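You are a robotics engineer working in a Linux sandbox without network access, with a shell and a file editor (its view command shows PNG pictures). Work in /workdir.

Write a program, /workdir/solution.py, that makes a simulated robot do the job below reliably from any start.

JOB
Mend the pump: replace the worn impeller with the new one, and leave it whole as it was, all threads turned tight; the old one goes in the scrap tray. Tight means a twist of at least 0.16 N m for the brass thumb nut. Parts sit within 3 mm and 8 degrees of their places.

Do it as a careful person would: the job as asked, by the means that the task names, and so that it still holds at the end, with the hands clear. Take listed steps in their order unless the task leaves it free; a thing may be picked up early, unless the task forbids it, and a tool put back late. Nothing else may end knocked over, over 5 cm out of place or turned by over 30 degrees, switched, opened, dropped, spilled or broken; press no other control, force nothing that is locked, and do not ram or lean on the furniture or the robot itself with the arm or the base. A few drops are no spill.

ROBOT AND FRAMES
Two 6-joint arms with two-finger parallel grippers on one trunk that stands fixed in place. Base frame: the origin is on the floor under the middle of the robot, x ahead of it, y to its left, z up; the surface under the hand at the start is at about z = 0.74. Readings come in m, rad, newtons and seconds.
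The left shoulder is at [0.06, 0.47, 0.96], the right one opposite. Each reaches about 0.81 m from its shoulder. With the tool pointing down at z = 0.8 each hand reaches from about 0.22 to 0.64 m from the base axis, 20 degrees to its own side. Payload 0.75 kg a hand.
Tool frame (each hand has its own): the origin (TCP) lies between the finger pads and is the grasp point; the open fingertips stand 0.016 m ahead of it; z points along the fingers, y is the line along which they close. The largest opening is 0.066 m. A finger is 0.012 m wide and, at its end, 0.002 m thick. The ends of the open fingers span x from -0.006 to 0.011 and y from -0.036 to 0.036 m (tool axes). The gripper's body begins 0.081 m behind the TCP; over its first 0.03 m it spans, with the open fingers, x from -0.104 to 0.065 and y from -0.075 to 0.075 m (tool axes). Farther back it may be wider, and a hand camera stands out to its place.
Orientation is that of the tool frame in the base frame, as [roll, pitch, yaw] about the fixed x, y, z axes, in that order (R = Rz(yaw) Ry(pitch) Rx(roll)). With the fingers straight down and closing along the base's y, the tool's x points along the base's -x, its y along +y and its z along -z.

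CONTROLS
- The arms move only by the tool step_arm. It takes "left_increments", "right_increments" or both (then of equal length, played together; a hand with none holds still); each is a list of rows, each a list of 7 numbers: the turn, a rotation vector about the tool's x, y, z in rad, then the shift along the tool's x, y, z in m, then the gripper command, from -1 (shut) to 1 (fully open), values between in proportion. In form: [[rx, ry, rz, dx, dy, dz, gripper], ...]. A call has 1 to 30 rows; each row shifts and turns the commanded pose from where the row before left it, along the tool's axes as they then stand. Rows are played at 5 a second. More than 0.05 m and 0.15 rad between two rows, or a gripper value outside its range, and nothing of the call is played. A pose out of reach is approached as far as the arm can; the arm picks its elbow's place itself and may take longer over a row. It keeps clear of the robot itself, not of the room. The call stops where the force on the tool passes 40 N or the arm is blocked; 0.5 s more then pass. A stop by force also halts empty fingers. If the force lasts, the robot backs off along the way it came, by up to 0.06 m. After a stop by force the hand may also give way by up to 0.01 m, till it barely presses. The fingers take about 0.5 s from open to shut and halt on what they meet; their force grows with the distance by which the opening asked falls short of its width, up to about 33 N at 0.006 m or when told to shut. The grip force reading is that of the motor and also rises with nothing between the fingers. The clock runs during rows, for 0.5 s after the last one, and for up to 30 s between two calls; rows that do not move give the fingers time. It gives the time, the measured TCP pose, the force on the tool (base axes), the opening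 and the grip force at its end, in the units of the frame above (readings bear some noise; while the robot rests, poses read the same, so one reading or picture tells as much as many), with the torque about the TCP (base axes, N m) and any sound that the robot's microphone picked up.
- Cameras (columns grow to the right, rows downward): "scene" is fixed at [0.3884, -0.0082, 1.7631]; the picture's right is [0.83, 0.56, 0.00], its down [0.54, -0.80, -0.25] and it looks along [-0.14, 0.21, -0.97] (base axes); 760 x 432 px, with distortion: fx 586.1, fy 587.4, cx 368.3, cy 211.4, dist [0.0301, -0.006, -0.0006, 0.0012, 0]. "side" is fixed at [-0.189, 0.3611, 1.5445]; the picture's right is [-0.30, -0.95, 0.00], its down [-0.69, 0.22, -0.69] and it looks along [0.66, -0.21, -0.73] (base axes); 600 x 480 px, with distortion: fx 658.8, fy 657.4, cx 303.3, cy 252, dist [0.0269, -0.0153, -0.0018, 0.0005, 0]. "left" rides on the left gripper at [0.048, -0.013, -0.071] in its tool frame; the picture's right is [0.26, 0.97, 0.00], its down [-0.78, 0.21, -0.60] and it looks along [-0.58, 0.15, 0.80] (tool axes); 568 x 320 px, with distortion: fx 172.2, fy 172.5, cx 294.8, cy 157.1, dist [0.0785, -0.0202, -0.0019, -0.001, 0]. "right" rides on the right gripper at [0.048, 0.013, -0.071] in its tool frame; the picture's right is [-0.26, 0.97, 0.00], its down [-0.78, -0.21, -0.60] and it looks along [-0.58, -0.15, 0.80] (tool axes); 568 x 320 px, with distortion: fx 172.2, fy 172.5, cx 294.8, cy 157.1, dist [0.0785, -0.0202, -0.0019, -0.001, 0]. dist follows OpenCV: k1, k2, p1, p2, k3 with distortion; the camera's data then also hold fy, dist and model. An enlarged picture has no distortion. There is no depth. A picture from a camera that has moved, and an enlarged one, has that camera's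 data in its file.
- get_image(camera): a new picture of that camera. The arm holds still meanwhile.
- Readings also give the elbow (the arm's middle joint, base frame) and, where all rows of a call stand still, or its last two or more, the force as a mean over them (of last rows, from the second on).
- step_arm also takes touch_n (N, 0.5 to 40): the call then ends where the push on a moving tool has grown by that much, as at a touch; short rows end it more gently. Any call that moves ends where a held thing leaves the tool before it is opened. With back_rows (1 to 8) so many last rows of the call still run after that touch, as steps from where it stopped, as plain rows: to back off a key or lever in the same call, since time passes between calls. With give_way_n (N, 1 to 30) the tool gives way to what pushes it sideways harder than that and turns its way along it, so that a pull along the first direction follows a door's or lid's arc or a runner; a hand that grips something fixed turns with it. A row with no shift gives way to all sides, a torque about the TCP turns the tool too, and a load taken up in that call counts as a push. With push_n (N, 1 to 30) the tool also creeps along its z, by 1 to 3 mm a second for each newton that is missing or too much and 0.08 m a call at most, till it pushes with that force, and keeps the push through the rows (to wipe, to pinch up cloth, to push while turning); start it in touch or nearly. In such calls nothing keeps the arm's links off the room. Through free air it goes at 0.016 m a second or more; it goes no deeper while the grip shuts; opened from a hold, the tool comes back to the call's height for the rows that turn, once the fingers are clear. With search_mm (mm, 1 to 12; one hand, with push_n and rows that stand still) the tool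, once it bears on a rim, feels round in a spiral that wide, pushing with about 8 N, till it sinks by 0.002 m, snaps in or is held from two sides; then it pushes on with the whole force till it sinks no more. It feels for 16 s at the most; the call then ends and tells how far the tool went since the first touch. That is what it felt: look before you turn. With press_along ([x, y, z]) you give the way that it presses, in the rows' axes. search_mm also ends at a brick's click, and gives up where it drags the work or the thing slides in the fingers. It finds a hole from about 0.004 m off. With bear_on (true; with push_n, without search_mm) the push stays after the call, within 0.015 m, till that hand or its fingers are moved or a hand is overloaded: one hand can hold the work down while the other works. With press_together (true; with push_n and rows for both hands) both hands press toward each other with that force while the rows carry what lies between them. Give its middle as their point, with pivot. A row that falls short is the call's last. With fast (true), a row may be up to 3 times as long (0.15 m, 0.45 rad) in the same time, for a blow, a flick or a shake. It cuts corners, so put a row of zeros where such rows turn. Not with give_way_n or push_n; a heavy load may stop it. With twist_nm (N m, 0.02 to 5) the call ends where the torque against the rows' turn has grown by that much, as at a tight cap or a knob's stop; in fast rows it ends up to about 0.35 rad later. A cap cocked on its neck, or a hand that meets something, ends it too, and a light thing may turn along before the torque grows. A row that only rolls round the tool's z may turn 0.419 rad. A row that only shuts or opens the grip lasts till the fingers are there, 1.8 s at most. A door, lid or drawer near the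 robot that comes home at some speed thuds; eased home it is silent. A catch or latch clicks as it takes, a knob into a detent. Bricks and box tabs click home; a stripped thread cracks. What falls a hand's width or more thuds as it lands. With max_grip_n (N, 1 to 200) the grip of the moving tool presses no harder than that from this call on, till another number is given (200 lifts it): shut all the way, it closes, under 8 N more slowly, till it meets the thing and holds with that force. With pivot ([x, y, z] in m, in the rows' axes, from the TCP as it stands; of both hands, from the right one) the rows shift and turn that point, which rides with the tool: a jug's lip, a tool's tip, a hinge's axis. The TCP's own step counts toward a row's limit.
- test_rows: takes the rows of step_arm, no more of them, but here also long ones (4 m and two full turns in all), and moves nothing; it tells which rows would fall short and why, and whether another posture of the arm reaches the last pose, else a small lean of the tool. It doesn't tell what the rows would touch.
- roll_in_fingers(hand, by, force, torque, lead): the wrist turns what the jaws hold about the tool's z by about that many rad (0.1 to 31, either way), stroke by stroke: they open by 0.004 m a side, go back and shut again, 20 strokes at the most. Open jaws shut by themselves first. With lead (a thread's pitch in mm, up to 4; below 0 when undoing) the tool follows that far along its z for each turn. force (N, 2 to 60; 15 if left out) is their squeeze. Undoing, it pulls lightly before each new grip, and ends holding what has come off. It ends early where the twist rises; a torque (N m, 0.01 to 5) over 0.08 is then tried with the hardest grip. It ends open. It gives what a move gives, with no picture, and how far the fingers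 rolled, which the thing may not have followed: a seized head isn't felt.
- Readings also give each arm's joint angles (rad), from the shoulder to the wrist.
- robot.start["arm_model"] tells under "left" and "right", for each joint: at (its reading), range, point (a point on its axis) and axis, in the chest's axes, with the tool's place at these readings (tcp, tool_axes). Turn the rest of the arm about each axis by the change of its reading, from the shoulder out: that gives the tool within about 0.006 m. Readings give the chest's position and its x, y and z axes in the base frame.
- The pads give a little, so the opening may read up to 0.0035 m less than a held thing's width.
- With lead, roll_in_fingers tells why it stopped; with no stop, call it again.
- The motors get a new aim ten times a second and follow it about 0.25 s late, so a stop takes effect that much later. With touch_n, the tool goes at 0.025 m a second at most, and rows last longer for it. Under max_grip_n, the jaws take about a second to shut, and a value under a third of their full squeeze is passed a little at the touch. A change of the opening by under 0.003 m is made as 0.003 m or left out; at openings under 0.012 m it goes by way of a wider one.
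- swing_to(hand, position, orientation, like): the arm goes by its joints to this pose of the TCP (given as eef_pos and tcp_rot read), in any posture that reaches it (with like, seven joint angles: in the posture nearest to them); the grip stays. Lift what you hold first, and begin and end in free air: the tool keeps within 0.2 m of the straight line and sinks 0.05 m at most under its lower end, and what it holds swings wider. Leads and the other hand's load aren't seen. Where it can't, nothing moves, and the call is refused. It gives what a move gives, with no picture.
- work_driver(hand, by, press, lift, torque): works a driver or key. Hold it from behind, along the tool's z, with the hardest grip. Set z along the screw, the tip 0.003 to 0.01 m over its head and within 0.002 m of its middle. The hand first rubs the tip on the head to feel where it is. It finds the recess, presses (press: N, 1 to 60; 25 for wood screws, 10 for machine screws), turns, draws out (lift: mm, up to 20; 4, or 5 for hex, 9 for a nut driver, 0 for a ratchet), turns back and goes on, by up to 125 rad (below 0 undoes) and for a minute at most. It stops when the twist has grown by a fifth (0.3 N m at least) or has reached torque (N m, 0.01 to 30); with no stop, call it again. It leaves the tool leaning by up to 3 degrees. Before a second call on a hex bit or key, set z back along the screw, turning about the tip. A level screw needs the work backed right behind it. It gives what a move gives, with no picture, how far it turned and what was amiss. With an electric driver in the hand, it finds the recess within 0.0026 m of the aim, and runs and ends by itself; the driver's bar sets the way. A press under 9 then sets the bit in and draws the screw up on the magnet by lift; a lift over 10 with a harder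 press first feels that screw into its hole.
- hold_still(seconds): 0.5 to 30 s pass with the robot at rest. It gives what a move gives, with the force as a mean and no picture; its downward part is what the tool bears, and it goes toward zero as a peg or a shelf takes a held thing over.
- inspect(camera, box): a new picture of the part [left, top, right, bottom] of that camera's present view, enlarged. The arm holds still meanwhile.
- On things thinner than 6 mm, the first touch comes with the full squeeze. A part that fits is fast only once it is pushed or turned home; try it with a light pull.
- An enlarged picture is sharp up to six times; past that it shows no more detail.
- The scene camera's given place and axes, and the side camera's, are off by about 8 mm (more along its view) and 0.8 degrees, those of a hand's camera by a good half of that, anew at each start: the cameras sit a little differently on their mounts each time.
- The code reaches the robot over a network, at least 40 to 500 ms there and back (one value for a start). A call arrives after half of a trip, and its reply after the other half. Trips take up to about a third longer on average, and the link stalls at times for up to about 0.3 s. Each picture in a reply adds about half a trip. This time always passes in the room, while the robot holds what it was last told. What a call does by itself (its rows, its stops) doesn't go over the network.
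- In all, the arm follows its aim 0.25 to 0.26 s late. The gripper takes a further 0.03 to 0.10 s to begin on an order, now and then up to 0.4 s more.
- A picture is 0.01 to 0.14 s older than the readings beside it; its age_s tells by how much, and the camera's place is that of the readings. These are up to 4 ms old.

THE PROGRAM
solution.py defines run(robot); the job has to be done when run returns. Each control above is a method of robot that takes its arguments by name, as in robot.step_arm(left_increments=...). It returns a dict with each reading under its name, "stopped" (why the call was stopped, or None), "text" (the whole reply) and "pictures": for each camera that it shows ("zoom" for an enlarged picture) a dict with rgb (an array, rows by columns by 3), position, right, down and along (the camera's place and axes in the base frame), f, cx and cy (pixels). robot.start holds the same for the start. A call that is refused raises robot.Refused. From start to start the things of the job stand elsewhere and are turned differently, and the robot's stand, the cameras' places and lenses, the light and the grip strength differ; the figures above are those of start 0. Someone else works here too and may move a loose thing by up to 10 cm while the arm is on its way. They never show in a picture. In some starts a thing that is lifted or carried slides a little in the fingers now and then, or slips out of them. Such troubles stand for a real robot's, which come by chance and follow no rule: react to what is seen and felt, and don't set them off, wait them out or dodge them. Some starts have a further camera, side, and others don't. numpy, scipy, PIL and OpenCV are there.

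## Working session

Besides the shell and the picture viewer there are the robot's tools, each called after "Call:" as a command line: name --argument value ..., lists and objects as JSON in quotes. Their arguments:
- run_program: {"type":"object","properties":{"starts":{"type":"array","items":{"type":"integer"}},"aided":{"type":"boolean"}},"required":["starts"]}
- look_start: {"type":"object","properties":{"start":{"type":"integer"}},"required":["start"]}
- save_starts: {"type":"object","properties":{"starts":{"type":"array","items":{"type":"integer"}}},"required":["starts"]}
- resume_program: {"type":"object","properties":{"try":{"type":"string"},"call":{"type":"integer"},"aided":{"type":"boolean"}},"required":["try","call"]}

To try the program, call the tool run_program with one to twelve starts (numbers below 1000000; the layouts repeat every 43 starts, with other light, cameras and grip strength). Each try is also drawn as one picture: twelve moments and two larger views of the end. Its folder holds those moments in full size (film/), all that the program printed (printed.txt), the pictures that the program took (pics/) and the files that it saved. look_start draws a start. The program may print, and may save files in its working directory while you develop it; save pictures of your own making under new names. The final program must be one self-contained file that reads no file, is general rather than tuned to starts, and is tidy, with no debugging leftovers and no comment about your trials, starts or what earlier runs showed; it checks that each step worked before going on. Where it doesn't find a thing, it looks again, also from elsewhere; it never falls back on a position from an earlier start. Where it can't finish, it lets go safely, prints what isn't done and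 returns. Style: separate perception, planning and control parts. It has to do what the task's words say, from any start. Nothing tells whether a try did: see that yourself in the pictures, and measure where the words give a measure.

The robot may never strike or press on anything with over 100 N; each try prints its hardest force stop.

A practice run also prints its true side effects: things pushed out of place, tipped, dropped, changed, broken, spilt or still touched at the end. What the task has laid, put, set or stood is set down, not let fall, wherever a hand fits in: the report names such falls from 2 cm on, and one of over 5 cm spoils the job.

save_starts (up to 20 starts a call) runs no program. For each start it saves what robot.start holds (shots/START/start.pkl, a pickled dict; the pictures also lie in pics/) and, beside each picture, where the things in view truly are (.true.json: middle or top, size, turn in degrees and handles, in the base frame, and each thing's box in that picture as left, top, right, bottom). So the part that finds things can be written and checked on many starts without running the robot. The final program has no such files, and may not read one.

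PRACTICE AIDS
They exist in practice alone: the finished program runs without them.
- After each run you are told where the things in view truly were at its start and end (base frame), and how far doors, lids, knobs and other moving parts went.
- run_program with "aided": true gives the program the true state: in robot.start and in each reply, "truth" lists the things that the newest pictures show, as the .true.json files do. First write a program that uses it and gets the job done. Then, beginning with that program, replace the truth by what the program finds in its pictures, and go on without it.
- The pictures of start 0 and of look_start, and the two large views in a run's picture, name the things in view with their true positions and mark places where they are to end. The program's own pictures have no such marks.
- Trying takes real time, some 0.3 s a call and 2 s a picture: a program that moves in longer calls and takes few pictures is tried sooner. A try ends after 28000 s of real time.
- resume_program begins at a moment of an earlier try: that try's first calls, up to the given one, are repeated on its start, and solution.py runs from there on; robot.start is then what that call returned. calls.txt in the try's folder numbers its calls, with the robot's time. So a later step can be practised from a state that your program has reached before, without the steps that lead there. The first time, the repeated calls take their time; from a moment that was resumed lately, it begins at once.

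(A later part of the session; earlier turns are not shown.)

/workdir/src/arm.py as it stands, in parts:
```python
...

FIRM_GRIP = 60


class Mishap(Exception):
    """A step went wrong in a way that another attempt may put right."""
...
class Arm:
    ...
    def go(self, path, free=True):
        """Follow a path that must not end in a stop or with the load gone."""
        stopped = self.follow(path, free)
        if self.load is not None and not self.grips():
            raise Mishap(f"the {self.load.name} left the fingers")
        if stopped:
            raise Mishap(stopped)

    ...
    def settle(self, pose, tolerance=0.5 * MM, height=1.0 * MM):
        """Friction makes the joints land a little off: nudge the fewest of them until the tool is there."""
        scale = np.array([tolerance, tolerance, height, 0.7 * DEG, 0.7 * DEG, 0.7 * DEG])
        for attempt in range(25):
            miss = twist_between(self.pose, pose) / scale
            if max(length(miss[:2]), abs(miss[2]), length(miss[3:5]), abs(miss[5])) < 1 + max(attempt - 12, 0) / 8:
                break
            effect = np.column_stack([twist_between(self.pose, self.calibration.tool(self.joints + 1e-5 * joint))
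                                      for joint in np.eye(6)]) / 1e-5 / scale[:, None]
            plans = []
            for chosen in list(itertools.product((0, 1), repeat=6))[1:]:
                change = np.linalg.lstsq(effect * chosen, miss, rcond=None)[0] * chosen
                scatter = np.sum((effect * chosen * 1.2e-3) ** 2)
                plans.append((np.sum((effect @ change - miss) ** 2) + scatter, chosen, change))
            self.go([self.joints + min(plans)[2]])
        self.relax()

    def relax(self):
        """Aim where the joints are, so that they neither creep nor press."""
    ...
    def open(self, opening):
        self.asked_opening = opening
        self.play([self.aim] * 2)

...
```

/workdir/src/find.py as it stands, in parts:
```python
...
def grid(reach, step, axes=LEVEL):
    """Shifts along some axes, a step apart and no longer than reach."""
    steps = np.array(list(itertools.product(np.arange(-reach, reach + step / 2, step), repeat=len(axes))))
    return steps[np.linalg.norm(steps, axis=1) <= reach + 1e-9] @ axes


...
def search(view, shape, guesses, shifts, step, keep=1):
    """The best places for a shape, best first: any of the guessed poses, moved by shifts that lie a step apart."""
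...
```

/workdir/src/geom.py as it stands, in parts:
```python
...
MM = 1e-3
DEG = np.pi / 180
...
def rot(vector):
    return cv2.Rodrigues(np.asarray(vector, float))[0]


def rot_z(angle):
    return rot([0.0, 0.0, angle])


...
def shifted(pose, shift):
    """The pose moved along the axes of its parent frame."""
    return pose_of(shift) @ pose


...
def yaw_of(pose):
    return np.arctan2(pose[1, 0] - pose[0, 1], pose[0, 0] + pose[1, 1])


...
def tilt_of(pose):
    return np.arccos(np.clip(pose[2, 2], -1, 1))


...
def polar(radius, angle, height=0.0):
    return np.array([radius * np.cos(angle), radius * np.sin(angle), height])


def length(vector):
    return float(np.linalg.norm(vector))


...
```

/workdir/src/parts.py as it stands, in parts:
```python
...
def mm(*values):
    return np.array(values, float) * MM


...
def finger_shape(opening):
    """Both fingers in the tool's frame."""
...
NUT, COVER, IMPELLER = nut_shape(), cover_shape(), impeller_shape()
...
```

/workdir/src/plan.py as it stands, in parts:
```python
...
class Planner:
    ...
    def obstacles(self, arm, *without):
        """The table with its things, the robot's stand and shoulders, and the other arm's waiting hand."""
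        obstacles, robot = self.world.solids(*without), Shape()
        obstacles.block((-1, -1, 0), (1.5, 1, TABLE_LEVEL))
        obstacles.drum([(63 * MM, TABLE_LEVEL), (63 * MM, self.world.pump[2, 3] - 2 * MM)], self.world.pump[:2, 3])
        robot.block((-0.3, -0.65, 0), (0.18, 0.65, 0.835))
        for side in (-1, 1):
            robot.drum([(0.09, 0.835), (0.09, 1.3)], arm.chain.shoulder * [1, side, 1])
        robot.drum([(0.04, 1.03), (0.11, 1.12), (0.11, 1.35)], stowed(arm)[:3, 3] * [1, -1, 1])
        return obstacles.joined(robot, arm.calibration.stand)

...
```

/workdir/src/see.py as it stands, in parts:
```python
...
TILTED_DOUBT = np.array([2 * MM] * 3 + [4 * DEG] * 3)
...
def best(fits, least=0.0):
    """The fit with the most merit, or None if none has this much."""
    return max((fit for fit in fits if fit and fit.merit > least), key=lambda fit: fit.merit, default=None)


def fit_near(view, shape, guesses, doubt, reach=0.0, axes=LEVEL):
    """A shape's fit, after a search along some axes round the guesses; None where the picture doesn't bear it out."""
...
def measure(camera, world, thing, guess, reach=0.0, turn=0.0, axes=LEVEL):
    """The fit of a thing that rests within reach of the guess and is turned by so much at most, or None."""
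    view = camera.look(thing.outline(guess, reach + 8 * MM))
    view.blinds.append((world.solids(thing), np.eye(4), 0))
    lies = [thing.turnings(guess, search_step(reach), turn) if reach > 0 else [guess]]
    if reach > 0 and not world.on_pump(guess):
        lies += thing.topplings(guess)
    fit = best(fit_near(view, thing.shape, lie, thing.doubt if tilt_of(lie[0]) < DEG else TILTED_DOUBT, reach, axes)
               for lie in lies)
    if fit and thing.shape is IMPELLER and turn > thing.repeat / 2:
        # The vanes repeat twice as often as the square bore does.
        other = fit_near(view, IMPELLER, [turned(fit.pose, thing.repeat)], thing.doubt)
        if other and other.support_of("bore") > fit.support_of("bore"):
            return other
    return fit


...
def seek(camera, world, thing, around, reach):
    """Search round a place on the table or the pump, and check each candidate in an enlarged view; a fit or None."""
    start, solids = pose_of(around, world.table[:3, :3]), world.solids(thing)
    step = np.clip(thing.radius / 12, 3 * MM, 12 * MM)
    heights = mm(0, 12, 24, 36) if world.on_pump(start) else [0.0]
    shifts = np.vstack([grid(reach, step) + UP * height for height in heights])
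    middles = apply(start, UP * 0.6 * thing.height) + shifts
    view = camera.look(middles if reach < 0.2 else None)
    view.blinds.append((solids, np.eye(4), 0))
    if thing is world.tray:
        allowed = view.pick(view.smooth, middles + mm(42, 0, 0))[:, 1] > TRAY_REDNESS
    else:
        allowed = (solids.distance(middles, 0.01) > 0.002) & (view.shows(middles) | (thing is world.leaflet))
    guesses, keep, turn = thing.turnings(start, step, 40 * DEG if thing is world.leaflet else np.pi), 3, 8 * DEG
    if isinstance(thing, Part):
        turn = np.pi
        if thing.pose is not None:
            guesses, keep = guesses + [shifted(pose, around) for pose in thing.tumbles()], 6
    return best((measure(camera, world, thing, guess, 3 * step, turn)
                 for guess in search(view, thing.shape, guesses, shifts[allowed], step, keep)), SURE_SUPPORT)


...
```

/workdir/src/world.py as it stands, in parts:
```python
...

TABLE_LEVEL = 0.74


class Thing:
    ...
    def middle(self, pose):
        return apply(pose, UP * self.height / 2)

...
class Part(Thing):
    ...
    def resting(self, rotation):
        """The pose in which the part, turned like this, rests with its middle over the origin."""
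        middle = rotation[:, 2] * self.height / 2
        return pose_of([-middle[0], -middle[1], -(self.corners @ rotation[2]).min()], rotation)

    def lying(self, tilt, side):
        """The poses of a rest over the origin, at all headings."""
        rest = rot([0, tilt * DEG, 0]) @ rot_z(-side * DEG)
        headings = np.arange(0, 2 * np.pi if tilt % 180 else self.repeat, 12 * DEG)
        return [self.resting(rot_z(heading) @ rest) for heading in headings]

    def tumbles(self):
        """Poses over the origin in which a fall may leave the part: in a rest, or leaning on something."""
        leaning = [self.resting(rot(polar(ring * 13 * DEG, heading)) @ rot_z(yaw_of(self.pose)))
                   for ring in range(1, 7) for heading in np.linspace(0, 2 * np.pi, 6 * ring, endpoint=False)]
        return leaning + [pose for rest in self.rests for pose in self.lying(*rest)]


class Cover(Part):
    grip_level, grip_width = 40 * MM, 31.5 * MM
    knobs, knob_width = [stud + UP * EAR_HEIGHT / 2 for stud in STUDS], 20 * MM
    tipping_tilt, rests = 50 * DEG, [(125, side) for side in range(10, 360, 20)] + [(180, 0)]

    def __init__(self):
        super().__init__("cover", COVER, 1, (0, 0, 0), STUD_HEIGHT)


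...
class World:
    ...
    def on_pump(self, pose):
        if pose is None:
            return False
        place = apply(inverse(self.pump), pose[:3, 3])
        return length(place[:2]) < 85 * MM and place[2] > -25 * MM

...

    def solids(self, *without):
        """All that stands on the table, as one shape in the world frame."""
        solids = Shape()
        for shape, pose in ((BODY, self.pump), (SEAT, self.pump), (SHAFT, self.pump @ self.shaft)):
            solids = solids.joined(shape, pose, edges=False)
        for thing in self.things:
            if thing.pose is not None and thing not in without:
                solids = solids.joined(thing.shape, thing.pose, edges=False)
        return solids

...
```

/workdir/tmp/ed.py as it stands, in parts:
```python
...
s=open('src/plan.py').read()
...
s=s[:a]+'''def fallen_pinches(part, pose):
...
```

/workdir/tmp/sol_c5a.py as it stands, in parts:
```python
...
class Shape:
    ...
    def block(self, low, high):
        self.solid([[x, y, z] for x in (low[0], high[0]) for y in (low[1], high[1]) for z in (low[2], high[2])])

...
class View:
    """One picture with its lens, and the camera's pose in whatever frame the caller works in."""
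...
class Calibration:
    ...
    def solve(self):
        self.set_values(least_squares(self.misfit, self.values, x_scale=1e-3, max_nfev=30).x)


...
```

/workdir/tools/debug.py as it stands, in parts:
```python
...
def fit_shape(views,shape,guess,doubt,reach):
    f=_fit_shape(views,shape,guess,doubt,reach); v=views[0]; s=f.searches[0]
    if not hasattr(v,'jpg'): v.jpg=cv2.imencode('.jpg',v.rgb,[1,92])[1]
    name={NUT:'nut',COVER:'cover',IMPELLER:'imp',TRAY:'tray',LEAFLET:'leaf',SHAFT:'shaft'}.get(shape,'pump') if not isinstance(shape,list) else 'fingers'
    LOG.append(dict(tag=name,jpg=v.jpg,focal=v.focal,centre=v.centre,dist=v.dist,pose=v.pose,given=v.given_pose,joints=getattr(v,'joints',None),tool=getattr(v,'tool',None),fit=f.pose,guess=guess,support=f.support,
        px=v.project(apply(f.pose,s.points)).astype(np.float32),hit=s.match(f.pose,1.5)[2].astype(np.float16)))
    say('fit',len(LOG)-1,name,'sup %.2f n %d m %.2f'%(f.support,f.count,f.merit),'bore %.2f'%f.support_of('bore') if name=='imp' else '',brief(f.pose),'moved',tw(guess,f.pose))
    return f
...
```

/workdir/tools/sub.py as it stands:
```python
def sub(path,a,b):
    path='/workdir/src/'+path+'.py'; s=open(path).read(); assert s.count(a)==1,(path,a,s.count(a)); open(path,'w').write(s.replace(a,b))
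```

```bash
cd /workdir; cat > tmp/c2.py <<'E'
import pickle,numpy as np
out=pickle.load(open('/workdir/tmp/cols.pkl','rb'))
def m(c,lab):
    L=lab[:,0]; s=np.hypot(lab[:,1],lab[:,2])/(L+16); h=np.degrees(np.arctan2(lab[:,2],lab[:,1]))
    return np.all([(lo<=v)&(v<=hi) for v,(lo,hi) in zip((L,s,h),c)],axis=0)
C=dict(nut=((0,101),(.2,9),(68,115)),worn=((0,75),(.17,9),(45,90)),cover=((0,40),(0,.14),(-180,180)),new=((38,101),(0,.13),(-180,180)))
for name in C:
  for fx in (0,1):
    O=[o for o in out if o[1]==name and (o[2]=='fixed')==fx]
    if not O: continue
    print(name,fx,len(O),' | '.join(k+' '+str(np.percentile([m(C[k],o[3]).mean() for o in O],[0,2,10,50,90,100]).round(2)) for k in C))
T=np.array([o[4] for o in out if o[2]=='fixed']); print(np.c_[T,np.hypot(T[:,1],T[:,2])/(T[:,0]+16),np.degrees(np.arctan2(T[:,2],T[:,1]))].round(2)[::2].tolist())
import sys; sys.path.insert(0,'/workdir/src')
from job import *
from scipy.spatial import ConvexHull
p=np.vstack([s.corners for s in COVER.solids]); H=ConvexHull(p); 
for com in (mm(-3,0,18),mm(-5,0,24)):
  print('com',com)
  for eq,sx in zip(H.equations,H.simplices):
    n=eq[:3]; a,b,c=p[sx]; A=np.c_[b-a,c-a,n]; u=np.linalg.solve(A,com-a); area=np.linalg.norm(np.cross(b-a,c-a))/2*1e6
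    if u[0]>-.1 and u[1]>-.1 and u[0]+u[1]<1.1 and area>100: print('tilt %.0f side %.0f area %.0f'%(np.degrees(np.arccos(-n[2])),np.degrees(np.arctan2(n[1],n[0])),area),u.round(2))
E
python tmp/c2.py; grep -h "truth black" runs/029_*/log.txt runs/030_*/log.txt | awk '{print $NF}' | sort -n | uniq -c | tr '\n' ';'; grep -h "truth .* impeller" runs/029_*/log.txt runs/030_*/log.txt | awk '{print $NF}' | sort -n | uniq -c | tr '\n' ';'
```

```text
nut 0 334 nut [0.43 0.64 0.78 0.95 0.97 1.  ] | worn [0.   0.06 0.33 0.82 0.97 1.  ] | cover [0.   0.   0.   0.03 0.08 0.26] | new [0.   0.   0.   0.   0.   0.51]
worn 0 292 nut [0.06 0.08 0.29 0.71 0.89 0.94] | worn [0.17 0.38 0.91 0.97 1.   1.  ] | cover [0.   0.   0.   0.   0.04 0.44] | new [0.   0.   0.   0.   0.   0.02]
cover 0 476 nut [0.   0.   0.   0.   0.   0.22] | worn [0.   0.   0.   0.   0.02 0.27] | cover [0.6  0.76 0.87 0.97 1.   1.  ] | new [0.   0.   0.   0.01 0.11 0.31]
new 0 370 nut [0. 0. 0. 0. 0. 0.] | worn [0.   0.   0.   0.   0.   0.05] | cover [0.   0.   0.01 0.1  0.23 0.55] | new [0.41 0.62 0.76 0.9  1.   1.  ]
new 1 96 nut [0.   0.   0.   0.   0.02 0.12] | worn [0.   0.   0.   0.   0.04 0.38] | cover [0.   0.   0.01 0.04 0.12 0.2 ] | new [0.02 0.46 0.81 0.95 0.99 1.  ]
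[[63.439998626708984, -1.2799999713897705, 9.729999542236328, 0.11999999731779099, 97.5], [70.77999877929688, 0.47999998927116394, 16.09000015258789, 0.1899999976158142, 88.27999877929688], [72.98999786376953, 0.41999998688697815, 15.079999923706055, 0.17000000178813934, 88.4000015258789], [68.11000061035156, 1.6699999570846558, 18.440000534057617, 0.2199999988079071, 84.81999969482422], [67.16000366210938, 2.5899999141693115, 16.450000762939453, 0.20000000298023224, 81.04000091552734], [75.88999938964844, -1.2699999809265137, 18.09000015258789, 0.20000000298023224, 94.0], [61.630001068115234, 1.2200000286102295, 13.5, 0.17000000178813934, 84.83999633789062], [69.26000213623047, 1.9700000286102295, 16.1200008392334, 0.1899999976158142, 83.04000091552734], [71.1500015258789, 1.090000033378601, 15.420000076293945, 0.18000000715255737, 85.94000244140625], [66.44000244140625, -0.4099999964237213, 12.970000267028809, 0.1599999964237213, 91.79000091552734], [72.33999633789062, 1.8600000143051147, 18.190000534057617, 0.20999999344348907, 84.16000366210938], [68.8499984741211, 1.6399999856948853, 17.3799991607666, 0.20999999344348907, 84.61000061035156], [71.27999877929688, -0.2800000011920929, 14.979999542236328, 0.17000000178813934, 91.08000183105469], [62.290000915527344, -2.4800000190734863, 9.65999984741211, 0.12999999523162842, 104.43000030517578], [71.62999725341797, -0.4399999976158142, 13.550000190734863, 0.15000000596046448, 91.8499984741211], [75.55999755859375, 11.079999923706055, 25.09000015258789, 0.30000001192092896, 66.18000030517578], [78.19000244140625, 0.20000000298023224, 11.640000343322754, 0.11999999731779099, 89.0], [65.27999877929688, -0.9100000262260437, 17.079999923706055, 0.20999999344348907, 93.04000091552734], [75.69999694824219, 1.4800000190734863,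 18.110000610351562, 0.20000000298023224, 85.30999755859375], [68.37000274658203, 4.0, 20.889999389648438, 0.25, 79.16000366210938], [58.2599983215332, 1.0, 17.079999923706055, 0.23000000417232513, 86.6500015258789], [69.79000091552734, -0.47999998927116394, 15.84000015258789, 0.18000000715255737, 91.75], [60.790000915527344, 1.059999942779541, 13.270000457763672, 0.17000000178813934, 85.41999816894531], [68.80000305175781, 0.33000001311302185, 13.640000343322754, 0.1599999964237213, 88.62000274658203], [68.1500015258789, 0.33000001311302185, 15.279999732971191, 0.18000000715255737, 88.7699966430664], [67.0, 2.799999952316284, 14.220000267028809, 0.17000000178813934, 78.87000274658203], [64.83000183105469, 1.2200000286102295, 15.65999984741211, 0.1899999976158142, 85.55000305175781], [60.27000045776367, 4.389999866485596, 19.520000457763672, 0.25999999046325684, 77.31999969482422], [67.81999969482422, 0.5199999809265137, 16.139999389648438, 0.1899999976158142, 88.16999816894531], [59.79999923706055, 0.75, 10.25, 0.14000000059604645, 85.81999969482422], [71.1500015258789, 0.3400000035762787, 16.889999389648438, 0.1899999976158142, 88.83000183105469], [72.37999725341797, 0.4399999976158142, 15.199999809265137, 0.17000000178813934, 88.3499984741211], [69.66999816894531, 1.2200000286102295, 15.479999542236328, 0.18000000715255737, 85.5], [69.41999816894531, -0.44999998807907104, 15.829999923706055, 0.1899999976158142, 91.63999938964844], [61.939998626708984, 1.2799999713897705, 14.59000015258789, 0.1899999976158142, 84.9800033569336], [66.1500015258789, -0.25, 15.9399995803833, 0.1899999976158142, 90.9000015258789], [68.0199966430664, 0.36000001430511475, 15.229999542236328, 0.18000000715255737, 88.6500015258789], [67.0, 2.799999952316284, 14.220000267028809, 0.17000000178813934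, 78.87000274658203], [64.83000183105469, 1.2200000286102295, 15.65999984741211, 0.1899999976158142, 85.55000305175781], [67.81999969482422, 0.5199999809265137, 16.170000076293945, 0.1899999976158142, 88.16999816894531], [71.12999725341797, 0.3400000035762787, 16.90999984741211, 0.1899999976158142, 88.83999633789062], [69.41999816894531, -0.44999998807907104, 15.829999923706055, 0.1899999976158142, 91.63999938964844], [69.44000244140625, -0.4399999976158142, 13.619999885559082, 0.1599999964237213, 91.83999633789062], [68.27999877929688, 2.2200000286102295, 11.15999984741211, 0.12999999523162842, 78.75], [66.1500015258789, -0.25, 15.949999809265137, 0.1899999976158142, 90.9000015258789], [78.12999725341797, -2.049999952316284, 13.479999542236328, 0.14000000059604645, 98.62999725341797], [78.79000091552734, 0.0, 20.09000015258789, 0.20999999344348907, 90.0], [73.44000244140625, 3.2699999809265137, 16.34000015258789, 0.1899999976158142, 78.69999694824219]]
com [-0.003  0.     0.018]
tilt 90 side -60 area 424 [ 0.05  0.9  -0.04]
tilt 90 side -56 area 449 [ 0.09  0.9  -0.04]
tilt 133 side -130 area 1967 [ 0.72  0.07 -0.04]
tilt 124 side -43 area 647 [ 0.41  0.63 -0.04]
tilt 90 side 60 area 424 [ 0.05  0.05 -0.04]
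tilt 90 side 56 area 449 [ 0.01  0.09 -0.04]
tilt 124 side 43 area 647 [ 0.41 -0.03 -0.04]
tilt 148 side 172 area 130 [ 0.17  0.68 -0.04]
tilt 148 side -173 area 130 [ 0.17  0.68 -0.04]
tilt 124 side -72 area 588 [ 0.53  0.04 -0.03]
tilt 124 side 72 area 588 [ 0.43  0.04 -0.03]
tilt 133 side 130 area 1967 [ 0.07  0.21 -0.04]
tilt 124 side -53 area 165 [ 0.64 -0.05 -0.04]
tilt 133 side -98 area 135 [ 0.53  0.25 -0.04]
tilt 134 side 7 area 138 [ 0.75  0.2  -0.04]
tilt 134 side -7 area 138 [ 0.75  0.2  -0.04]
tilt 133 side 97 area 135 [ 0.25  0.53 -0.04]
tilt 124 side -68 area 165 [ 0.09  0.5  -0.03]
tilt 0 side 0 area 2288 [-0.07  0.66 -0.02]
tilt 0 side 0 area 2167 [ 0.08  0.51 -0.02]
tilt 124 side 52 area 165 [-0.05  0.41 -0.04]
tilt 124 side 68 area 165 [-0.09  0.4  -0.03]
tilt 135 side 112 area 139 [ 0.83 -0.07 -0.04]
com [-0.005  0.     0.024]
tilt 133 side -130 area 1967 [ 0.77  0.09 -0.03]
tilt 124 side -43 area 647 [ 0.55  0.53 -0.03]
tilt 124 side 43 area 647 [ 0.55 -0.07 -0.03]
tilt 146 side -158 area 124 [ 0.9  -0.05 -0.03]
tilt 148 side 172 area 130 [ 0.3   0.58 -0.03]
tilt 148 side -173 area 130 [ 0.3   0.58 -0.03]
tilt 146 side 157 area 124 [ 0.15 -0.05 -0.03]
tilt 124 side -72 area 588 [ 0.28  0.1  -0.03]
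tilt 124 side 72 area 588 [ 0.62  0.1  -0.03]
tilt 133 side 130 area 1967 [ 0.09  0.14 -0.03]
tilt 134 side 7 area 138 [ 0.75  0.12 -0.04]
tilt 134 side -7 area 138 [ 0.75  0.12 -0.04]
tilt 129 side 83 area 127 [ 0.22  0.01 -0.03]
tilt 129 side -82 area 127 [ 0.01  0.22 -0.03]
tilt 0 side 0 area 2167 [ 0.12  0.46 -0.02]
    363 0;    126 1;      4 2;      1 3;      3 5;      2 6;      2 8;      1 9;      5 10;      4 11;      1 20;      1 30;      1 33;      1 34;      9 35;      2 36;      1 39;      1 83;      1 86;      1 123;      2 124;     12 125;      1 126;      2 133;     10 134;      1 135;    553 0;    221 1;      8 2;      3 4;      1 5;      2 6;      5 8;      5 10;      2 27;      2 28;      1 29;      1 34;      1 35;      2 44;     12 45;      1 79;      1 94;      5 135;      4 136;      1 137;      1 138;      3 139;
```

```bash
cd /workdir; cat > tmp/c3.py <<'E'
import sys,glob,pickle,re; sys.path[:0]=['/workdir/src','/workdir/tools']
from job import *
np.set_printoptions(suppress=True,precision=3,linewidth=200)
def mkview(e):
    rgb=cv2.imdecode(e['jpg'],1); v=View(dict(rgb=rgb,f=e['focal'][0],fy=e['focal'][1],cx=e['centre'][0]+.5,cy=e['centre'][1]+.5,dist=e['dist'],position=[0,0,0],right=[1,0,0],down=[0,1,0],along=[0,0,1]),e['pose'])
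    if e['joints'] is not None: v.blinds=[(finger_shape(.066),e['tool'],.0012)]
    return v
if __name__=='__main__':
  c=Cover()
  for run,at in (('030_start36',(.36,.26)),('030_start34',(.497,.24)),('030_start49',(.403,.253)),('030_start47',(.359,.129))):
    L=pickle.load(open(f'/workdir/runs/{run}/log.pkl','rb'))['log']; seen=set(); n=0
    for i,e in enumerate(L):
        if e['tag']=='cover' and tilt_of(e['fit'])>100*DEG and length(c.middle(e['fit'])[:2]-at)<.04 and id(e['jpg']) not in seen and n<6:
            seen.add(id(e['jpg'])); v=mkview(e); n+=1
            G=[shifted(p,[*c.middle(e['fit'])[:2],.74]) for r in ((133,130),(133,-130)) for p in c.lying(*r)]
            g=search(v,COVER,G,grid(.02,.003),.003)[0]
            f=fit_shape([v],COVER,g,TILTED_DOUBT,12)
            print(run,i,'fixed' if e['joints'] is None else 'hand','was %.2f t%.0f'%(e['support'],tilt_of(e['fit'])/DEG),'now %.2f m %.2f t%.0f'%(f.support,f.merit,tilt_of(f.pose)/DEG),c.middle(f.pose),flush=True)
E
python tmp/c3.py
```

```text
030_start36 362 fixed was 0.47 t129 now 0.71 m 0.71 t134 [0.379 0.276 0.769]
030_start36 363 fixed was 0.33 t124 now 0.71 m 0.71 t134 [0.378 0.276 0.769]
030_start36 364 fixed was 0.37 t125 now 0.37 m 0.37 t135 [0.364 0.297 0.768]
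030_start36 366 fixed was 0.32 t127 now 0.71 m 0.71 t134 [0.379 0.276 0.769]
030_start36 384 hand was 0.20 t125 now 0.56 m 0.49 t132 [0.373 0.26  0.775]
030_start36 434 fixed was 0.45 t128 now 0.71 m 0.71 t134 [0.379 0.276 0.769]
030_start34 330 fixed was 0.24 t124 now 0.23 m 0.23 t132 [0.501 0.225 0.771]
030_start34 411 fixed was 0.37 t127 now 0.64 m 0.64 t134 [0.508 0.245 0.769]
030_start34 413 fixed was 0.29 t124 now 0.64 m 0.64 t134 [0.508 0.245 0.768]
030_start34 414 fixed was 0.29 t124 now 0.65 m 0.65 t134 [0.508 0.245 0.769]
030_start34 416 fixed was 0.25 t124 now 0.21 m 0.21 t131 [0.499 0.225 0.772]
030_start49 363 fixed was 0.68 t134 now 0.65 m 0.65 t134 [0.381 0.261 0.77 ]
030_start49 365 fixed was 0.31 t127 now 0.66 m 0.66 t134 [0.381 0.261 0.77 ]
030_start49 366 fixed was 0.36 t128 now 0.66 m 0.66 t134 [0.381 0.261 0.77 ]
030_start49 368 hand was 0.71 t134 now 0.71 m 0.71 t134 [0.381 0.261 0.769]
030_start47 428 fixed was 0.49 t130 now 0.68 m 0.68 t134 [0.36  0.125 0.768]
030_start47 429 fixed was 0.33 t123 now 0.68 m 0.68 t134 [0.36  0.125 0.768]
030_start47 433 fixed was 0.30 t125 now 0.67 m 0.67 t134 [0.36  0.125 0.767]
030_start47 434 fixed was 0.49 t126 now 0.66 m 0.66 t137 [0.357 0.123 0.772]
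030_start47 435 fixed was 0.69 t134 now 0.66 m 0.66 t137 [0.356 0.123 0.772]
030_start47 438 fixed was 0.32 t127 now 0.67 m 0.67 t134 [0.358 0.123 0.773]
```

```bash
cd /workdir; sed -n 2086,3236p runs/030_start45/log.txt | grep -v "^ *fit\|travel\|^ *\. \|> stow\|seek None\|> seek\|truth" | cut -c1-150 | head -60; echo ====;  sed -n 2732,2936p runs/030_start47/log.txt | grep -v "^ *fit\|travel\|^ *\. \|> stow\|seek None\|truth" | cut -c1-150 | head -30; grep -n STOP runs/030_start45/log.txt | cut -c1-200
```

```text
   SOUND DROP left nut from [372. 100. 884.] r 59 [([0.481, 0.1, 0.874], 0), ([0.27, -0.05, 0.751], 90), ([0.295, -0.039, 0.756], 0)]
   !! slide_on Mishap dropped
  !! deliver Mishap dropped
 !! bring Mishap dropped
> back_off  #1006
> find  left nut #1009
 < seek 0.82 [462.4 91.8 878.1 y-0 t0.2] 18s
 > second_look  left nut [462.4 91.8 878.1 y-0 t0.0] #1043
 < second_look 0.80 [479.9 94.1 860.5 y7 t0.1] 
< find None 72s
> bring  left nut #1046
 > carry  left nut False #1046
 < carry Carry(1.684 left [-0.2 0.1 39.7 y-15 t160.0] 0.0216 True None) 
 > pick  left nut Carry(1.684 left [-0.2 0.1 39.7 y-15 t160.0] 0.0216 True None) #1046
  > locate  left left nut 0.018 3.142 #1048
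  > come_down  left left nut [-0.2 0.1 39.7 y-15 t160.0] #1049
   > locate  left left nut #1060
  !! pick Mishap the left nut did not come along
 !! bring Mishap the left nut did not come along
> back_off  #1071
> find  left nut #1074
 < seek 0.83 [462.4 91.8 878.1 y-0 t0.2] 17s
 > second_look  left nut [462.4 91.8 878.1 y-0 t0.0] #1107
 < second_look 0.79 [475.9 95.1 860.4 y-0 t0.3] 
< find None 62s
> bring  left nut #1113
 > carry  left nut False #1113
 < carry Carry(1.98 left [-6.8 0.0 37.3 y180 t160.0] 0.0216 True None) 
 > pick  left nut Carry(1.98 left [-6.8 0.0 37.3 y180 t160.0] 0.0216 True None) #1113
  > locate  left left nut 0.018 3.142 #1116
  > come_down  left left nut [-6.8 0.0 37.3 y180 t160.0] #1117
   > locate  left left nut #1126
  !! pick Mishap the left nut did not come along
 !! bring Mishap the left nut did not come along
> back_off  #1129
> find  left nut #1132
 < seek 0.83 [462.1 91.8 878.3 y-0 t0.2] 17s
 > second_look  left nut [462.1 91.8 878.3 y-0 t0.0] #1165
 < seek 0.66 [481.1 67.2 874.6 y7 t0.5] 18s
 > second_look  left nut [481.1 67.2 874.6 y7 t0.0] #1189
 < second_look 0.72 [482.2 90.7 859.5 y-0 t0.5] 
< find None 84s
> bring  left nut #1204
 > carry  left nut False #1204
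 < carry Carry(1.785 left [-0.1 0.2 39.7 y-75 t160.0] 0.0216 True None) 
 > pick  left nut Carry(1.785 left [-0.1 0.2 39.7 y-75 t160.0] 0.0216 True None) #1204
  > locate  left left nut 0.018 3.142 #1210
  > come_down  left left nut [-0.1 0.2 39.7 y-75 t160.0] #1211
   > locate  left left nut #1217
  !! pick Mishap the left nut did not come along
 !! bring Mishap the left nut did not come along
> back_off  #1220
> find  left nut #1223
 < seek 0.83 [462.5 91.8 878.0 y-0 t0.2] 18s
 > second_look  left nut [462.5 91.8 878.0 y-0 t0.0] #1256
 < second_look 0.79 [479.0 95.6 860.3 y7 t0.3] 
< find None 61s
> bring  left nut #1259
 > carry  left nut False #1259
 < carry Carry(2.308 left [-1.6 5.8 37.6 y105 t165.0] 0.0216 True None) 
====
    SOUND DROP left nut from [484. -36. 874.] r 112 [([0.431, 0.0, 0.874], 0), ([0.585, -0.253, 0.75], 78), ([0.42, -0.134, 0.756], 0)]
    !! set_down Mishap dropped
   !! put_by Mishap dropped
  !! deliver Mishap dropped
 !! bring Mishap dropped
> back_off  #1293
> find  left nut #1296
 > seek scene  left nut [ 0.484 -0.036  0.74 ] 0.15 #1299
 > seek side  left nut [ 0.484 -0.036  0.74 ] 0.15 #1306
 > seek scene  left nut [ 0.378 -0.003  0.844] 0.07 #1313
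 < seek 0.70 [427.9 -4.2 878.6 y-156 t11.1] 16s
 > second_look  left nut [427.9 -4.2 878.6 y-156 t11.1] #1320
 < second_look 0.62 [426.1 -1.9 861.0 y-156 t3.6] 
< find None 73s
> bring  left nut #1324
 > carry  left nut False #1324
 < carry Carry(2.325 left [0.6 -1.0 39.8 y120 t155.0] 0.0216 True None) 
 > pick  left nut Carry(2.325 left [0.6 -1.0 39.8 y120 t155.0] 0.0216 True None) #1324
  > locate  left left nut 0.018 3.142 #1326
  > come_down  left left nut [0.6 -1.0 39.8 y120 t155.0] #1327
   > locate  left left nut #1339
 < pick True 
 > deliver  Carry(2.325 left [0.6 -1.0 39.8 y120 t155.0] 0.0216 True None) #1344
  > landing  left  #1344
  < landing [355.1 43.9 858.0 y-179 t0.0] 
  > slide_on  left [355.1 43.9 858.0 y-179 t0.0] #1344
   > lower left [355.0 43.9 858.5 y-179 t0.1] #1364
   < lower -0.0001246 
   > release  left left nut #1369
    > locate  left left nut 0.006 0.2618 #1372
3491:   . l #1640 n3 [295.3 -58.7 765.8 y90 t141.9] s0.466 F [1 0 2] Tt -0.04 w 33.1 STOP stopped in row 2 (left hand): the force on the tool passed its limit at 47 N (the readings are from after the 
```

```bash
cd /workdir; sed -n 3440,3510p runs/030_start45/log.txt | grep -v "^ *fit" | cut -c1-170 | tail -48
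```

```text
   . l #1628 n3 [293.0 -56.4 776.5 y89 t142.1] s0.465 F [-6  9  5] Tt -0.03 w 33.1 
   . l #1629 n2 [293.7 -56.4 776.7 y89 t142.1] s0.465 F [-3  6  0] Tt 0.04 w 33.1 
   truth brass thumb nu (0.268, -0.052, 0.75) -152.0 77
   truth brass thumb nu (0.294, -0.072, 0.75) -5.0 78
   . l #1630 n6 [297.8 -60.2 766.0 y90 t141.3] s0.467 F [-3  9 10] Tt 0.05 w 33.1 
   truth brass thumb nu (0.267, -0.052, 0.75) -157.0 78
   . l #1631 n3 [296.3 -59.8 765.5 y91 t141.3] s0.467 F [ 2  0 10] Tt 0.37 w 32.9 
   truth brass thumb nu (0.407, 0.147, 0.874) 141.0 0
   truth brass thumb nu (0.267, -0.051, 0.75) -160.0 79
   truth brass thumb nu (0.294, -0.072, 0.75) -5.0 78
   . l #1632 n3 [295.6 -59.5 765.6 y90 t140.9] s0.466 F [  8 -11  12] Tt 0.24 w 32.5 
   truth brass thumb nu (0.267, -0.05, 0.75) -166.0 82
   . l #1633 n3 [295.5 -58.1 765.8 y90 t141.4] s0.466 F [ 5 -7 16] Tt 0.30 w 32.5 
   truth brass thumb nu (0.407, 0.147, 0.874) 141.0 0
   truth brass thumb nu (0.267, -0.05, 0.75) -170.0 84
   truth brass thumb nu (0.294, -0.072, 0.75) -5.0 78
   . l #1634 n3 [295.7 -57.5 765.7 y90 t141.7] s0.466 F [ 0  4 21] Tt 0.57 w 32.5 
   truth brass thumb nu (0.267, -0.051, 0.75) -158.0 79
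   . l #1635 n3 [295.4 -58.6 765.4 y91 t141.9] s0.466 F [ 0  2 23] Tt 0.64 w 32.7 
   truth brass thumb nu (0.407, 0.147, 0.874) 141.0 0
   truth brass thumb nu (0.266, -0.05, 0.75) -157.0 78
   truth brass thumb nu (0.294, -0.072, 0.75) -5.0 78
   . l #1636 n3 [294.9 -58.9 765.6 y90 t141.9] s0.466 F [ 2  1 29] Tt 0.68 w 32.5 
   truth brass thumb nu (0.266, -0.05, 0.75) -156.0 78
   . l #1637 n3 [295.0 -58.6 765.4 y90 t142.3] s0.467 F [-2  6 33] Tt 0.75 w 32.7 
   truth brass thumb nu (0.407, 0.147, 0.874) 141.0 0
   truth brass thumb nu (0.266, -0.05, 0.75) -154.0 78
   truth brass thumb nu (0.294, -0.072, 0.75) -5.0 78
   . l #1638 n3 [295.5 -59.0 765.3 y90 t141.8] s0.466 F [ 4 -2 37] Tt 0.45 w 32.9 
   . l #1639 n3 [295.5 -58.6 765.0 y91 t141.9] s0.466 F [ 2  0 40] Tt 0.81 w 32.7 
   truth brass thumb nu (0.266, -0.05, 0.75) -156.0 78
   . l #1640 n3 [295.3 -58.7 765.8 y90 t141.9] s0.466 F [1 0 2] Tt -0.04 w 33.1 STOP stopped in row 2 (left hand): the force on the tool passed its limit at 47 N (the rea
   !! come_down Mishap stopped in row 2 (left hand): the force on the tool passed its limit at 47 N (the readings are from after the stop); the commanded pose is now the 
  !! pick Mishap stopped in row 2 (left hand): the force on the tool passed its limit at 47 N (the readings are from after the stop); the commanded pose is now the measur
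 !! bring Mishap stopped in row 2 (left hand): the force on the tool passed its limit at 47 N (the readings are from after the stop); the commanded pose is now the measur
> back_off  #1640
 truth brass thumb nu (0.407, 0.147, 0.874) 141.0 0
 . l #1641 n2 [295.4 -58.8 765.8 y90 t141.9] s0.466 F [ 1 -1  1] Tt -0.10 w 33.1 
 . l #1642 n2 [295.4 -58.8 765.8 y90 t141.9] s0.466 F [0 0 2] Tt -0.07 w 33.1 
 . l #1643 n6 [294.8 -57.4 793.7 y91 t142.2] s0.464 F [  6 -12  -8] Tt 0.05 w 33.1 
> bring  right nut #1643
 > righting  right nut #1643
 < righting Carry(5.528 left [9.3 -0.2 32.6 y-1 t140.0] 0.0216 False None) 
 > pick  right nut Carry(5.528 left [9.3 -0.2 32.6 y-1 t140.0] 0.0216 False None) #1643
  . l #1644 n2 [294.7 -57.2 793.8 y91 t142.2] s0.464 F [  5 -10  -7] Tt 0.05 w 33.1 
  > travel  left [293.7 -61.5 808.2 y-90 t142.3] 0.02 #1644
   . l #1646 n40 [291.2 -59.4 801.5 y-90 t143.2] s0.467 F [1 0 4] Tt -0.05 w 33.1 
  > locate  left right nut 0.018 3.142 #1646
```

```bash
cd /workdir; for f in runs/030_*/log.txt; do awk -v f=${f:14:2} '/> second_look/{n=$3" "$4} /< second_look [0-9]/{print f, n, $3, $6, $8}' $f; done | sort -k2,3 -k4n | awk '{printf "%s; ", $0} END{print ""}' | fold -w 220; grep -c "second_look" runs/030_*/log.txt | tr '\n' ' '
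```

```text
36 cover [215.3 0.56 784.2 t113.4]; 47 cover [342.9 0.69 788.9 t133.9]; 49 cover [364.0 0.71 788.7 t133.7]; 36 cover [365.6 0.60 786.3 t72.4]; 47 cover [366.3 0.71 740.0 t0.2]; 35 cover [368.7 0.74 739.5 t0.2]; 47 cover 
[373.0 0.69 783.3 t124.5]; 52 cover [382.1 0.72 739.5 t0.2]; 52 cover [384.9 0.71 843.6 t0.3]; 45 cover [399.9 0.75 739.8 t0.4]; 38 cover [407.7 0.73 739.9 t0.3]; 45 cover [409.8 0.75 739.6 t0.3]; 38 cover [453.1 0.74 73
9.6 t0.2]; 40 cover [543.3 0.73 739.8 t0.1]; 40 cover [591.8 0.71 783.3 t124.7]; 40 cover [596.6 0.73 783.4 t124.5]; 36 cover [628.0 0.58 771.6 t34.3]; 36 cover [630.8 0.68 778.6 t38.3]; 36 cover [637.1 0.68 777.9 t38.0]
; 36 cover [637.3 0.59 772.5 t36.1]; 36 cover [637.7 0.67 778.2 t38.8]; 36 cover [638.7 0.69 776.5 t37.7]; 36 cover [641.1 0.57 770.8 t39.4]; 40 far nut 0.72 775.1 t178.8]; 38 far nut 0.73 747.1 t77.0]; 38 far nut 0.74 7
40.8 t0.3]; 51 far nut 0.75 853.3 t0.2]; 51 far nut 0.75 853.4 t0.2]; 51 far nut 0.75 853.9 t0.1]; 51 far nut 0.77 853.3 t0.2]; 51 far nut 0.77 853.9 t0.2]; 52 far nut 0.77 740.6 t0.2]; 51 far nut 0.78 853.4 t0.1]; 51 fa
r nut 0.80 853.5 t0.1]; 51 far nut 0.81 852.8 t0.4]; 47 left nut 0.62 861.0 t3.6]; 49 left nut 0.70 752.5 t88.8]; 35 left nut 0.72 740.6 t0.2]; 45 left nut 0.72 859.5 t0.5]; 36 left nut 0.73 740.9 t0.3]; 52 left nut 0.74
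 746.3 t77.6]; 49 left nut 0.76 858.9 t0.4]; 44 left nut 0.77 854.7 t0.2]; 47 left nut 0.77 747.0 t77.1]; 44 left nut 0.78 853.0 t0.2]; 44 left nut 0.78 853.5 t0.2]; 44 left nut 0.78 853.6 t0.2]; 44 left nut 0.78 853.7 t
0.2]; 45 left nut 0.78 860.7 t0.3]; 44 left nut 0.79 852.7 t0.3]; 44 left nut 0.79 853.7 t0.1]; 44 left nut 0.79 853.8 t0.1]; 45 left nut 0.79 860.3 t0.3]; 45 left nut 0.79 860.4 t0.3]; 45 left nut 0.80 860.5 t0.1]; 47 l
eft nut 0.80 853.3 t0.2]; 45 left nut 0.82 859.4 t0.4]; 45 left nut 0.83 859.2 t0.4]; 45 left nut 0.84 859.2 t0.4]; 49 new impeller 0.61 876.3 t176.3]; 49 new impeller 0.61 878.5 t172.4]; 49 new impeller 0.62 876.4 t176.
3]; 49 new impeller 0.62 876.6 t176.5]; 50 new impeller 0.63 859.3 t178.2]; 49 new impeller 0.65 879.0 t175.9]; 50 new impeller 0.66 879.1 t174.2]; 49 new impeller 0.68 874.4 t176.3]; 50 new impeller 0.68 878.6 t173.7]; 
49 new impeller 0.69 880.3 t173.1]; 50 new impeller 0.69 879.4 t173.2]; 49 new impeller 0.70 882.2 t174.3]; 50 new impeller 0.71 871.4 t141.5]; 35 new impeller 0.72 858.0 t27.5]; 36 new impeller 0.72 741.4 t0.2]; 36 new 
impeller 0.74 740.9 t0.1]; 35 new impeller 0.75 740.5 t0.2]; 40 new impeller 0.75 741.1 t0.2]; 45 new impeller 0.76 740.1 t0.2]; 52 new impeller 0.76 740.6 t0.1]; 47 new impeller 0.78 741.2 t0.1]; 50 new impeller 0.82 88
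3.0 t179.0]; 50 new impeller 0.82 883.1 t179.2]; 50 new impeller 0.83 883.4 t179.1]; 38 right nut 0.71 773.6 t178.7]; 52 right nut 0.73 747.3 t77.7]; 45 right nut 0.74 774.1 t178.4]; 52 right nut 0.74 748.5 t77.9]; 38 ri
ght nut 0.75 752.1 t77.8]; 45 worn impeller 0.67 766.4 t135.6]; 36 worn impeller 0.68 846.6 t0.1]; 45 worn impeller 0.68 740.3 t0.1]; 35 worn impeller 0.70 847.1 t0.3]; 35 worn impeller 0.71 847.1 t0.2]; 52 worn impeller
 0.75 744.2 t0.2]; 40 worn impeller 0.76 740.8 t0.1]; 38 worn impeller 0.77 740.1 t0.2]; 49 worn impeller 0.79 740.3 t0.0]; 50 worn impeller 0.79 744.2 t0.0]; 49 worn impeller 0.85 767.2 t138.3]; 
runs/030_start34/log.txt:4 runs/030_start35/log.txt:12 runs/030_start36/log.txt:34 runs/030_start38/log.txt:14 runs/030_start40/log.txt:14 runs/030_start44/log.txt:16 runs/030_start45/log.txt:29 runs/030_start47/log.txt:14 runs/030_start49/log.txt:43 runs/030_start50/log.txt:40 runs/030_start51/log.txt:18 runs/030_start52/log.txt:16 
```

```bash
cd /workdir; python - <<'E'
import sys; sys.path.insert(0,'tools')
from sub import sub
sub('world','''TABLE_LEVEL = 0.74
''','''TABLE_LEVEL = 0.74
STAND_FRONT = 0.18
''')
sub('world','''    def tumbles(self):
        """Poses over the origin in which a fall may leave the part: in a rest, or leaning on something."""
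        leaning = [self.resting(rot(polar(ring * 13 * DEG, heading)) @ rot_z(yaw_of(self.pose)))
                   for ring in range(1, 7) for heading in np.linspace(0, 2 * np.pi, 6 * ring, endpoint=False)]
        return leaning + [pose for rest in self.rests for pose in self.lying(*rest)]
''','''    def tumbles(self, room):
        """Poses over the origin in which a fall may leave the part: leaning on something or, given room, in a rest."""
        leaning = [self.resting(rot(polar(ring * 13 * DEG, heading)) @ rot_z(yaw_of(self.pose)))
                   for ring in range(1, 5) for heading in np.linspace(0, 2 * np.pi, 6 * ring, endpoint=False)]
        return leaning + [pose for rest in self.rests if self.radius < room for pose in self.lying(*rest)]
''')
sub('world','''    tipping_tilt, rests = 50 * DEG, [(125, side) for side in range(10, 360, 20)] + [(180, 0)]
''','''    tipping_tilt = 50 * DEG
    rests = [(124, 43), (124, -43), (124, 72), (124, -72), (133, 130), (133, -130), (180, 0)]
''')
sub('world','''    def solids(self, *without):''','''    def is_taken(self, thing, pose):
        """Whether another thing of the same shape is known to be at about this place."""
        twins = [other for other in self.things if other.shape is thing.shape and other is not thing]
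        return any(np.all(np.abs(twin.middle(twin.pose) - thing.middle(pose)) < mm(12, 12, 40))
                   for twin in twins if twin.pose is not None and not twin.missing)

    def solids(self, *without):''')
sub('see','''    fit = best(fit_near(view, thing.shape, lie, thing.doubt if tilt_of(lie[0]) < DEG else TILTED_DOUBT, reach, axes)
               for lie in lies)
''','''    fits = [fit_near(view, thing.shape, lie, thing.doubt if tilt_of(lie[0]) < DEG else TILTED_DOUBT, reach, axes)
            for lie in lies]
    fit = best(fit for fit in fits if fit and not world.is_taken(thing, fit.pose))
''')
sub('see','''    heights = mm(0, 12, 24, 36) if world.on_pump(start) else [0.0]
''','''    heights, room = (mm(0, 12, 24, 36), 20 * MM) if world.on_pump(start) else ([0.0], np.inf)
''')
sub('see','''        turn = np.pi
        if thing.pose is not None:
            guesses, keep = guesses + [shifted(pose, around) for pose in thing.tumbles()], 6
''','''        turn, allowed = np.pi, allowed & (middles[:, 0] > STAND_FRONT + thing.radius / 2)
        if thing.pose is not None:
            guesses, keep = guesses + [shifted(pose, around) for pose in thing.tumbles(room)], 6
''')
sub('plan','robot.block((-0.3, -0.65, 0), (0.18, 0.65, 0.835))','robot.block((-0.3, -0.65, 0), (STAND_FRONT, 0.65, 0.835))')
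sub('arm','''FIRM_GRIP = 60
''','''FIRM_GRIP = 60
HARD_PRESS = 25.0
''')
sub('arm','''            self.go([self.joints + min(plans)[2]])
''','''            self.go([self.joints + min(plans)[2]])
            if self.upthrust > HARD_PRESS:
                raise Mishap("the hand bears on something")
''')
E
awk 'length>120{print FILENAME": "FNR": "length}' src/*.py
# largest upthrust in settles of normal runs
cat runs/02[67]_*/log.txt | grep "^ *\. [lr] #[0-9]* n3 " | sed 's/.*F \[\(.*\)\] Tt.*/\1/' | awk '{print $3}' | sort -n | uniq -c | tail -14 | tr '\n' ';'; cat tmp/f1.py | head -50
```

```text
     68 10;     45 11;     60 12;     40 13;     37 14;     34 15;     26 16;     23 17;     18 18;     11 19;      4 20;      1 21;      3 22;      1 23;# offline: seek fallen parts in logged pictures
import sys; sys.path[:0]=['/workdir/src','/workdir/tools']
from vis import *
import see
from see import *
import time,glob,re
def world_of(D,call):
    d=[pickle.loads(s) for c,s in D['ck'].items() if c<=call][-1]
    w=World(); vars(w).update(d['world'])
    for t,(p,m,n) in zip(w.things,d['things']): t.pose=p
    return w
def lv(e,w=0.066):
    e=dict(e); e['rgb']=cv2.imdecode(e['jpg'],1); v=logview(e)
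    if e['tool'] is not None: v.blinds=[(finger_shape(w),e['tool'],1.2*MM)]
    v.tool=e['tool']
    return v
class Cam:
    def __init__(s,e,w=.043): s.e,s.w=e,w
    def look(s,p=None): return lv(s.e,s.w)
_fs=see.fit_shape; FITS=[]
def fs(*a): f=_fs(*a); FITS.append(f); return f
see.fit_shape=fs
CASES=[('34',720,'cover',[80,83,87,90],0),('36',608,'cover',[91,95,98],0),('40',520,'cover',[85],0),('44',436,'nut',[64,60,62],1),('38',782,'worn',[136,137,138],1),('37',658,'cover',[230,231,235],1)]
if __name__=='__main__':
    ims=[]
    for r,call,name,ks,onp in CASES:
        if sys.argv[1:] and r not in sys.argv[1:]: continue
        D=loadlog('029_start'+r); w=world_of(D,call); th=w.nuts[1] if name=='nut' else getattr(w,name)
        for k in ks:
            FITS.clear(); t=time.time(); c=Cam(D['log'][k],{'nut':.033,'worn':.029,'cover':.043}[name])
            f=seek(c,w,th,(w.pump if onp else w.table)[:3,3],.07 if onp else .15)
            top=sorted(FITS,key=lambda f:-f.merit); g=f or top[0]
            print(r,k,'hand' if D['log'][k]['tool'] is not None else 'fixed','OK ' if f else 'no ',(th.middle(g.pose)*1e3).round(1),'tilt %.0f'%(tilt_of(g.pose)/DEG),'sup %.2f'%g.support,["%.2f@%d"%(x.merit,FITS.index(x)) for x in top[:5]],'%.0fs'%(time.time()-t),flush=True)
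            ims.append(cv2.resize(draw(g.searches[0].view,[g],1,.8),(426,240),interpolation=cv2.INTER_AREA))
    ims+=[ims[0]*0]*(-len(ims)%4)
    cv2.imwrite('/workdir/tmp/v.png',np.vstack([np.hstack(ims[i:i+4]) for i in range(0,len(ims),4)]))
```

```bash
cd /workdir/tmp; (timeout 550 python f1.py 34 36 40 > f1a.txt 2>&1 &); timeout 550 python f1.py 44 38 37; sleep 20; cat f1a.txt
```

```text
44 64 fixed OK  [372.6 209.9 856.6] tilt 73 sup 0.79 ['0.79@2', '0.65@3', '0.59@1', '0.52@0', '0.48@5'] 13s
44 60 hand OK  [372.8 210.4 853.8] tilt 72 sup 0.75 ['0.75@1', '0.51@3', '0.42@5', '0.39@4', '0.35@2'] 7s
44 62 hand OK  [371.7 209.  854.3] tilt 74 sup 0.77 ['0.58@5', '0.39@0', '0.37@4', '0.36@3', '0.32@1'] 6s
38 136 hand OK  [378.2  24.8 869.5] tilt 29 sup 0.66 ['0.59@1', '0.59@0', '0.40@4', '0.37@2', '0.36@5'] 7s
38 137 hand OK  [378.3  25.8 869.5] tilt 29 sup 0.71 ['0.69@0', '0.67@1', '0.40@3', '0.40@2', '0.37@6'] 8s
38 138 hand no  [377.7  25.4 870.1] tilt 29 sup 0.70 ['0.54@0', '0.53@1', '0.42@2', '0.38@3', '0.36@5'] 6s
37 230 hand OK  [415.1  90.2 880.7] tilt 10 sup 0.72 ['0.71@0', '0.40@4', '0.39@1', '0.38@5', '0.38@2'] 24s
37 231 hand OK  [415.3  90.  880.7] tilt 11 sup 0.75 ['0.70@0', '0.41@1', '0.35@3', '0.33@2', '0.32@5'] 23s
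37 235 hand OK  [415.2  89.8 881. ] tilt 10 sup 0.72 ['0.69@0', '0.44@2', '0.41@4', '0.38@3', '0.38@1'] 22s
34 80 fixed no  [485.5 122.9 807.3] tilt 51 sup 0.38 ['0.38@3', '0.31@1', '0.29@0', '0.29@5', '0.28@2'] 34s
34 83 fixed no  [489.1 122.5 768.5] tilt 120 sup 0.51 ['0.44@0', '0.36@2', '0.36@1', '0.34@4', '0.34@3'] 30s
34 87 hand no  [526.7   1.3 765.3] tilt 127 sup 0.43 ['0.41@1', '0.40@5', '0.34@0', '0.32@4', '0.31@3'] 31s
34 90 hand no  [362.3 118.5 768.8] tilt 123 sup 0.51 ['0.38@0', '0.37@2', '0.36@1', '0.35@5', '0.35@4'] 26s
```

```bash
cd /workdir/tmp; sleep 60; cat f1a.txt; grep -h "DROP cover" ../runs/029_start3[46]/log.txt ../runs/029_start40/log.txt; grep "truth black" ../runs/029_start34/log.txt | tail -2
```

```text
34 80 fixed no  [485.5 122.9 807.3] tilt 51 sup 0.38 ['0.38@3', '0.31@1', '0.29@0', '0.29@5', '0.28@2'] 34s
34 83 fixed no  [489.1 122.5 768.5] tilt 120 sup 0.51 ['0.44@0', '0.36@2', '0.36@1', '0.34@4', '0.34@3'] 30s
34 87 hand no  [526.7   1.3 765.3] tilt 127 sup 0.43 ['0.41@1', '0.40@5', '0.34@0', '0.32@4', '0.31@3'] 31s
34 90 hand no  [362.3 118.5 768.8] tilt 123 sup 0.51 ['0.38@0', '0.37@2', '0.36@1', '0.35@5', '0.35@4'] 26s
36 91 fixed OK  [438.1 244.6 766.9] tilt 125 sup 0.68 ['0.68@0', '0.47@5', '0.34@3', '0.32@1', '0.32@2'] 28s
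36 95 hand no  [438.2 243.2 766.3] tilt 125 sup 0.55 ['0.54@5', '0.45@2', '0.42@0', '0.41@1', '0.36@3'] 49s
   SOUND DROP cover from [436. 102. 898.] r 106 [([0.481, 0.129, 0.771], 123)]
   SOUND DROP cover from [453. 185. 903.] r 72 [([0.418, 0.23, 0.769], 125)]
   SOUND DROP cover from [468. 185. 891.] r 122 [([0.46, 0.204, 0.769], 125)]
  truth black pump cov (0.374, 0.001, 0.907) -90.0 0
   truth black pump cov (0.481, 0.129, 0.771) 23.0 123
```

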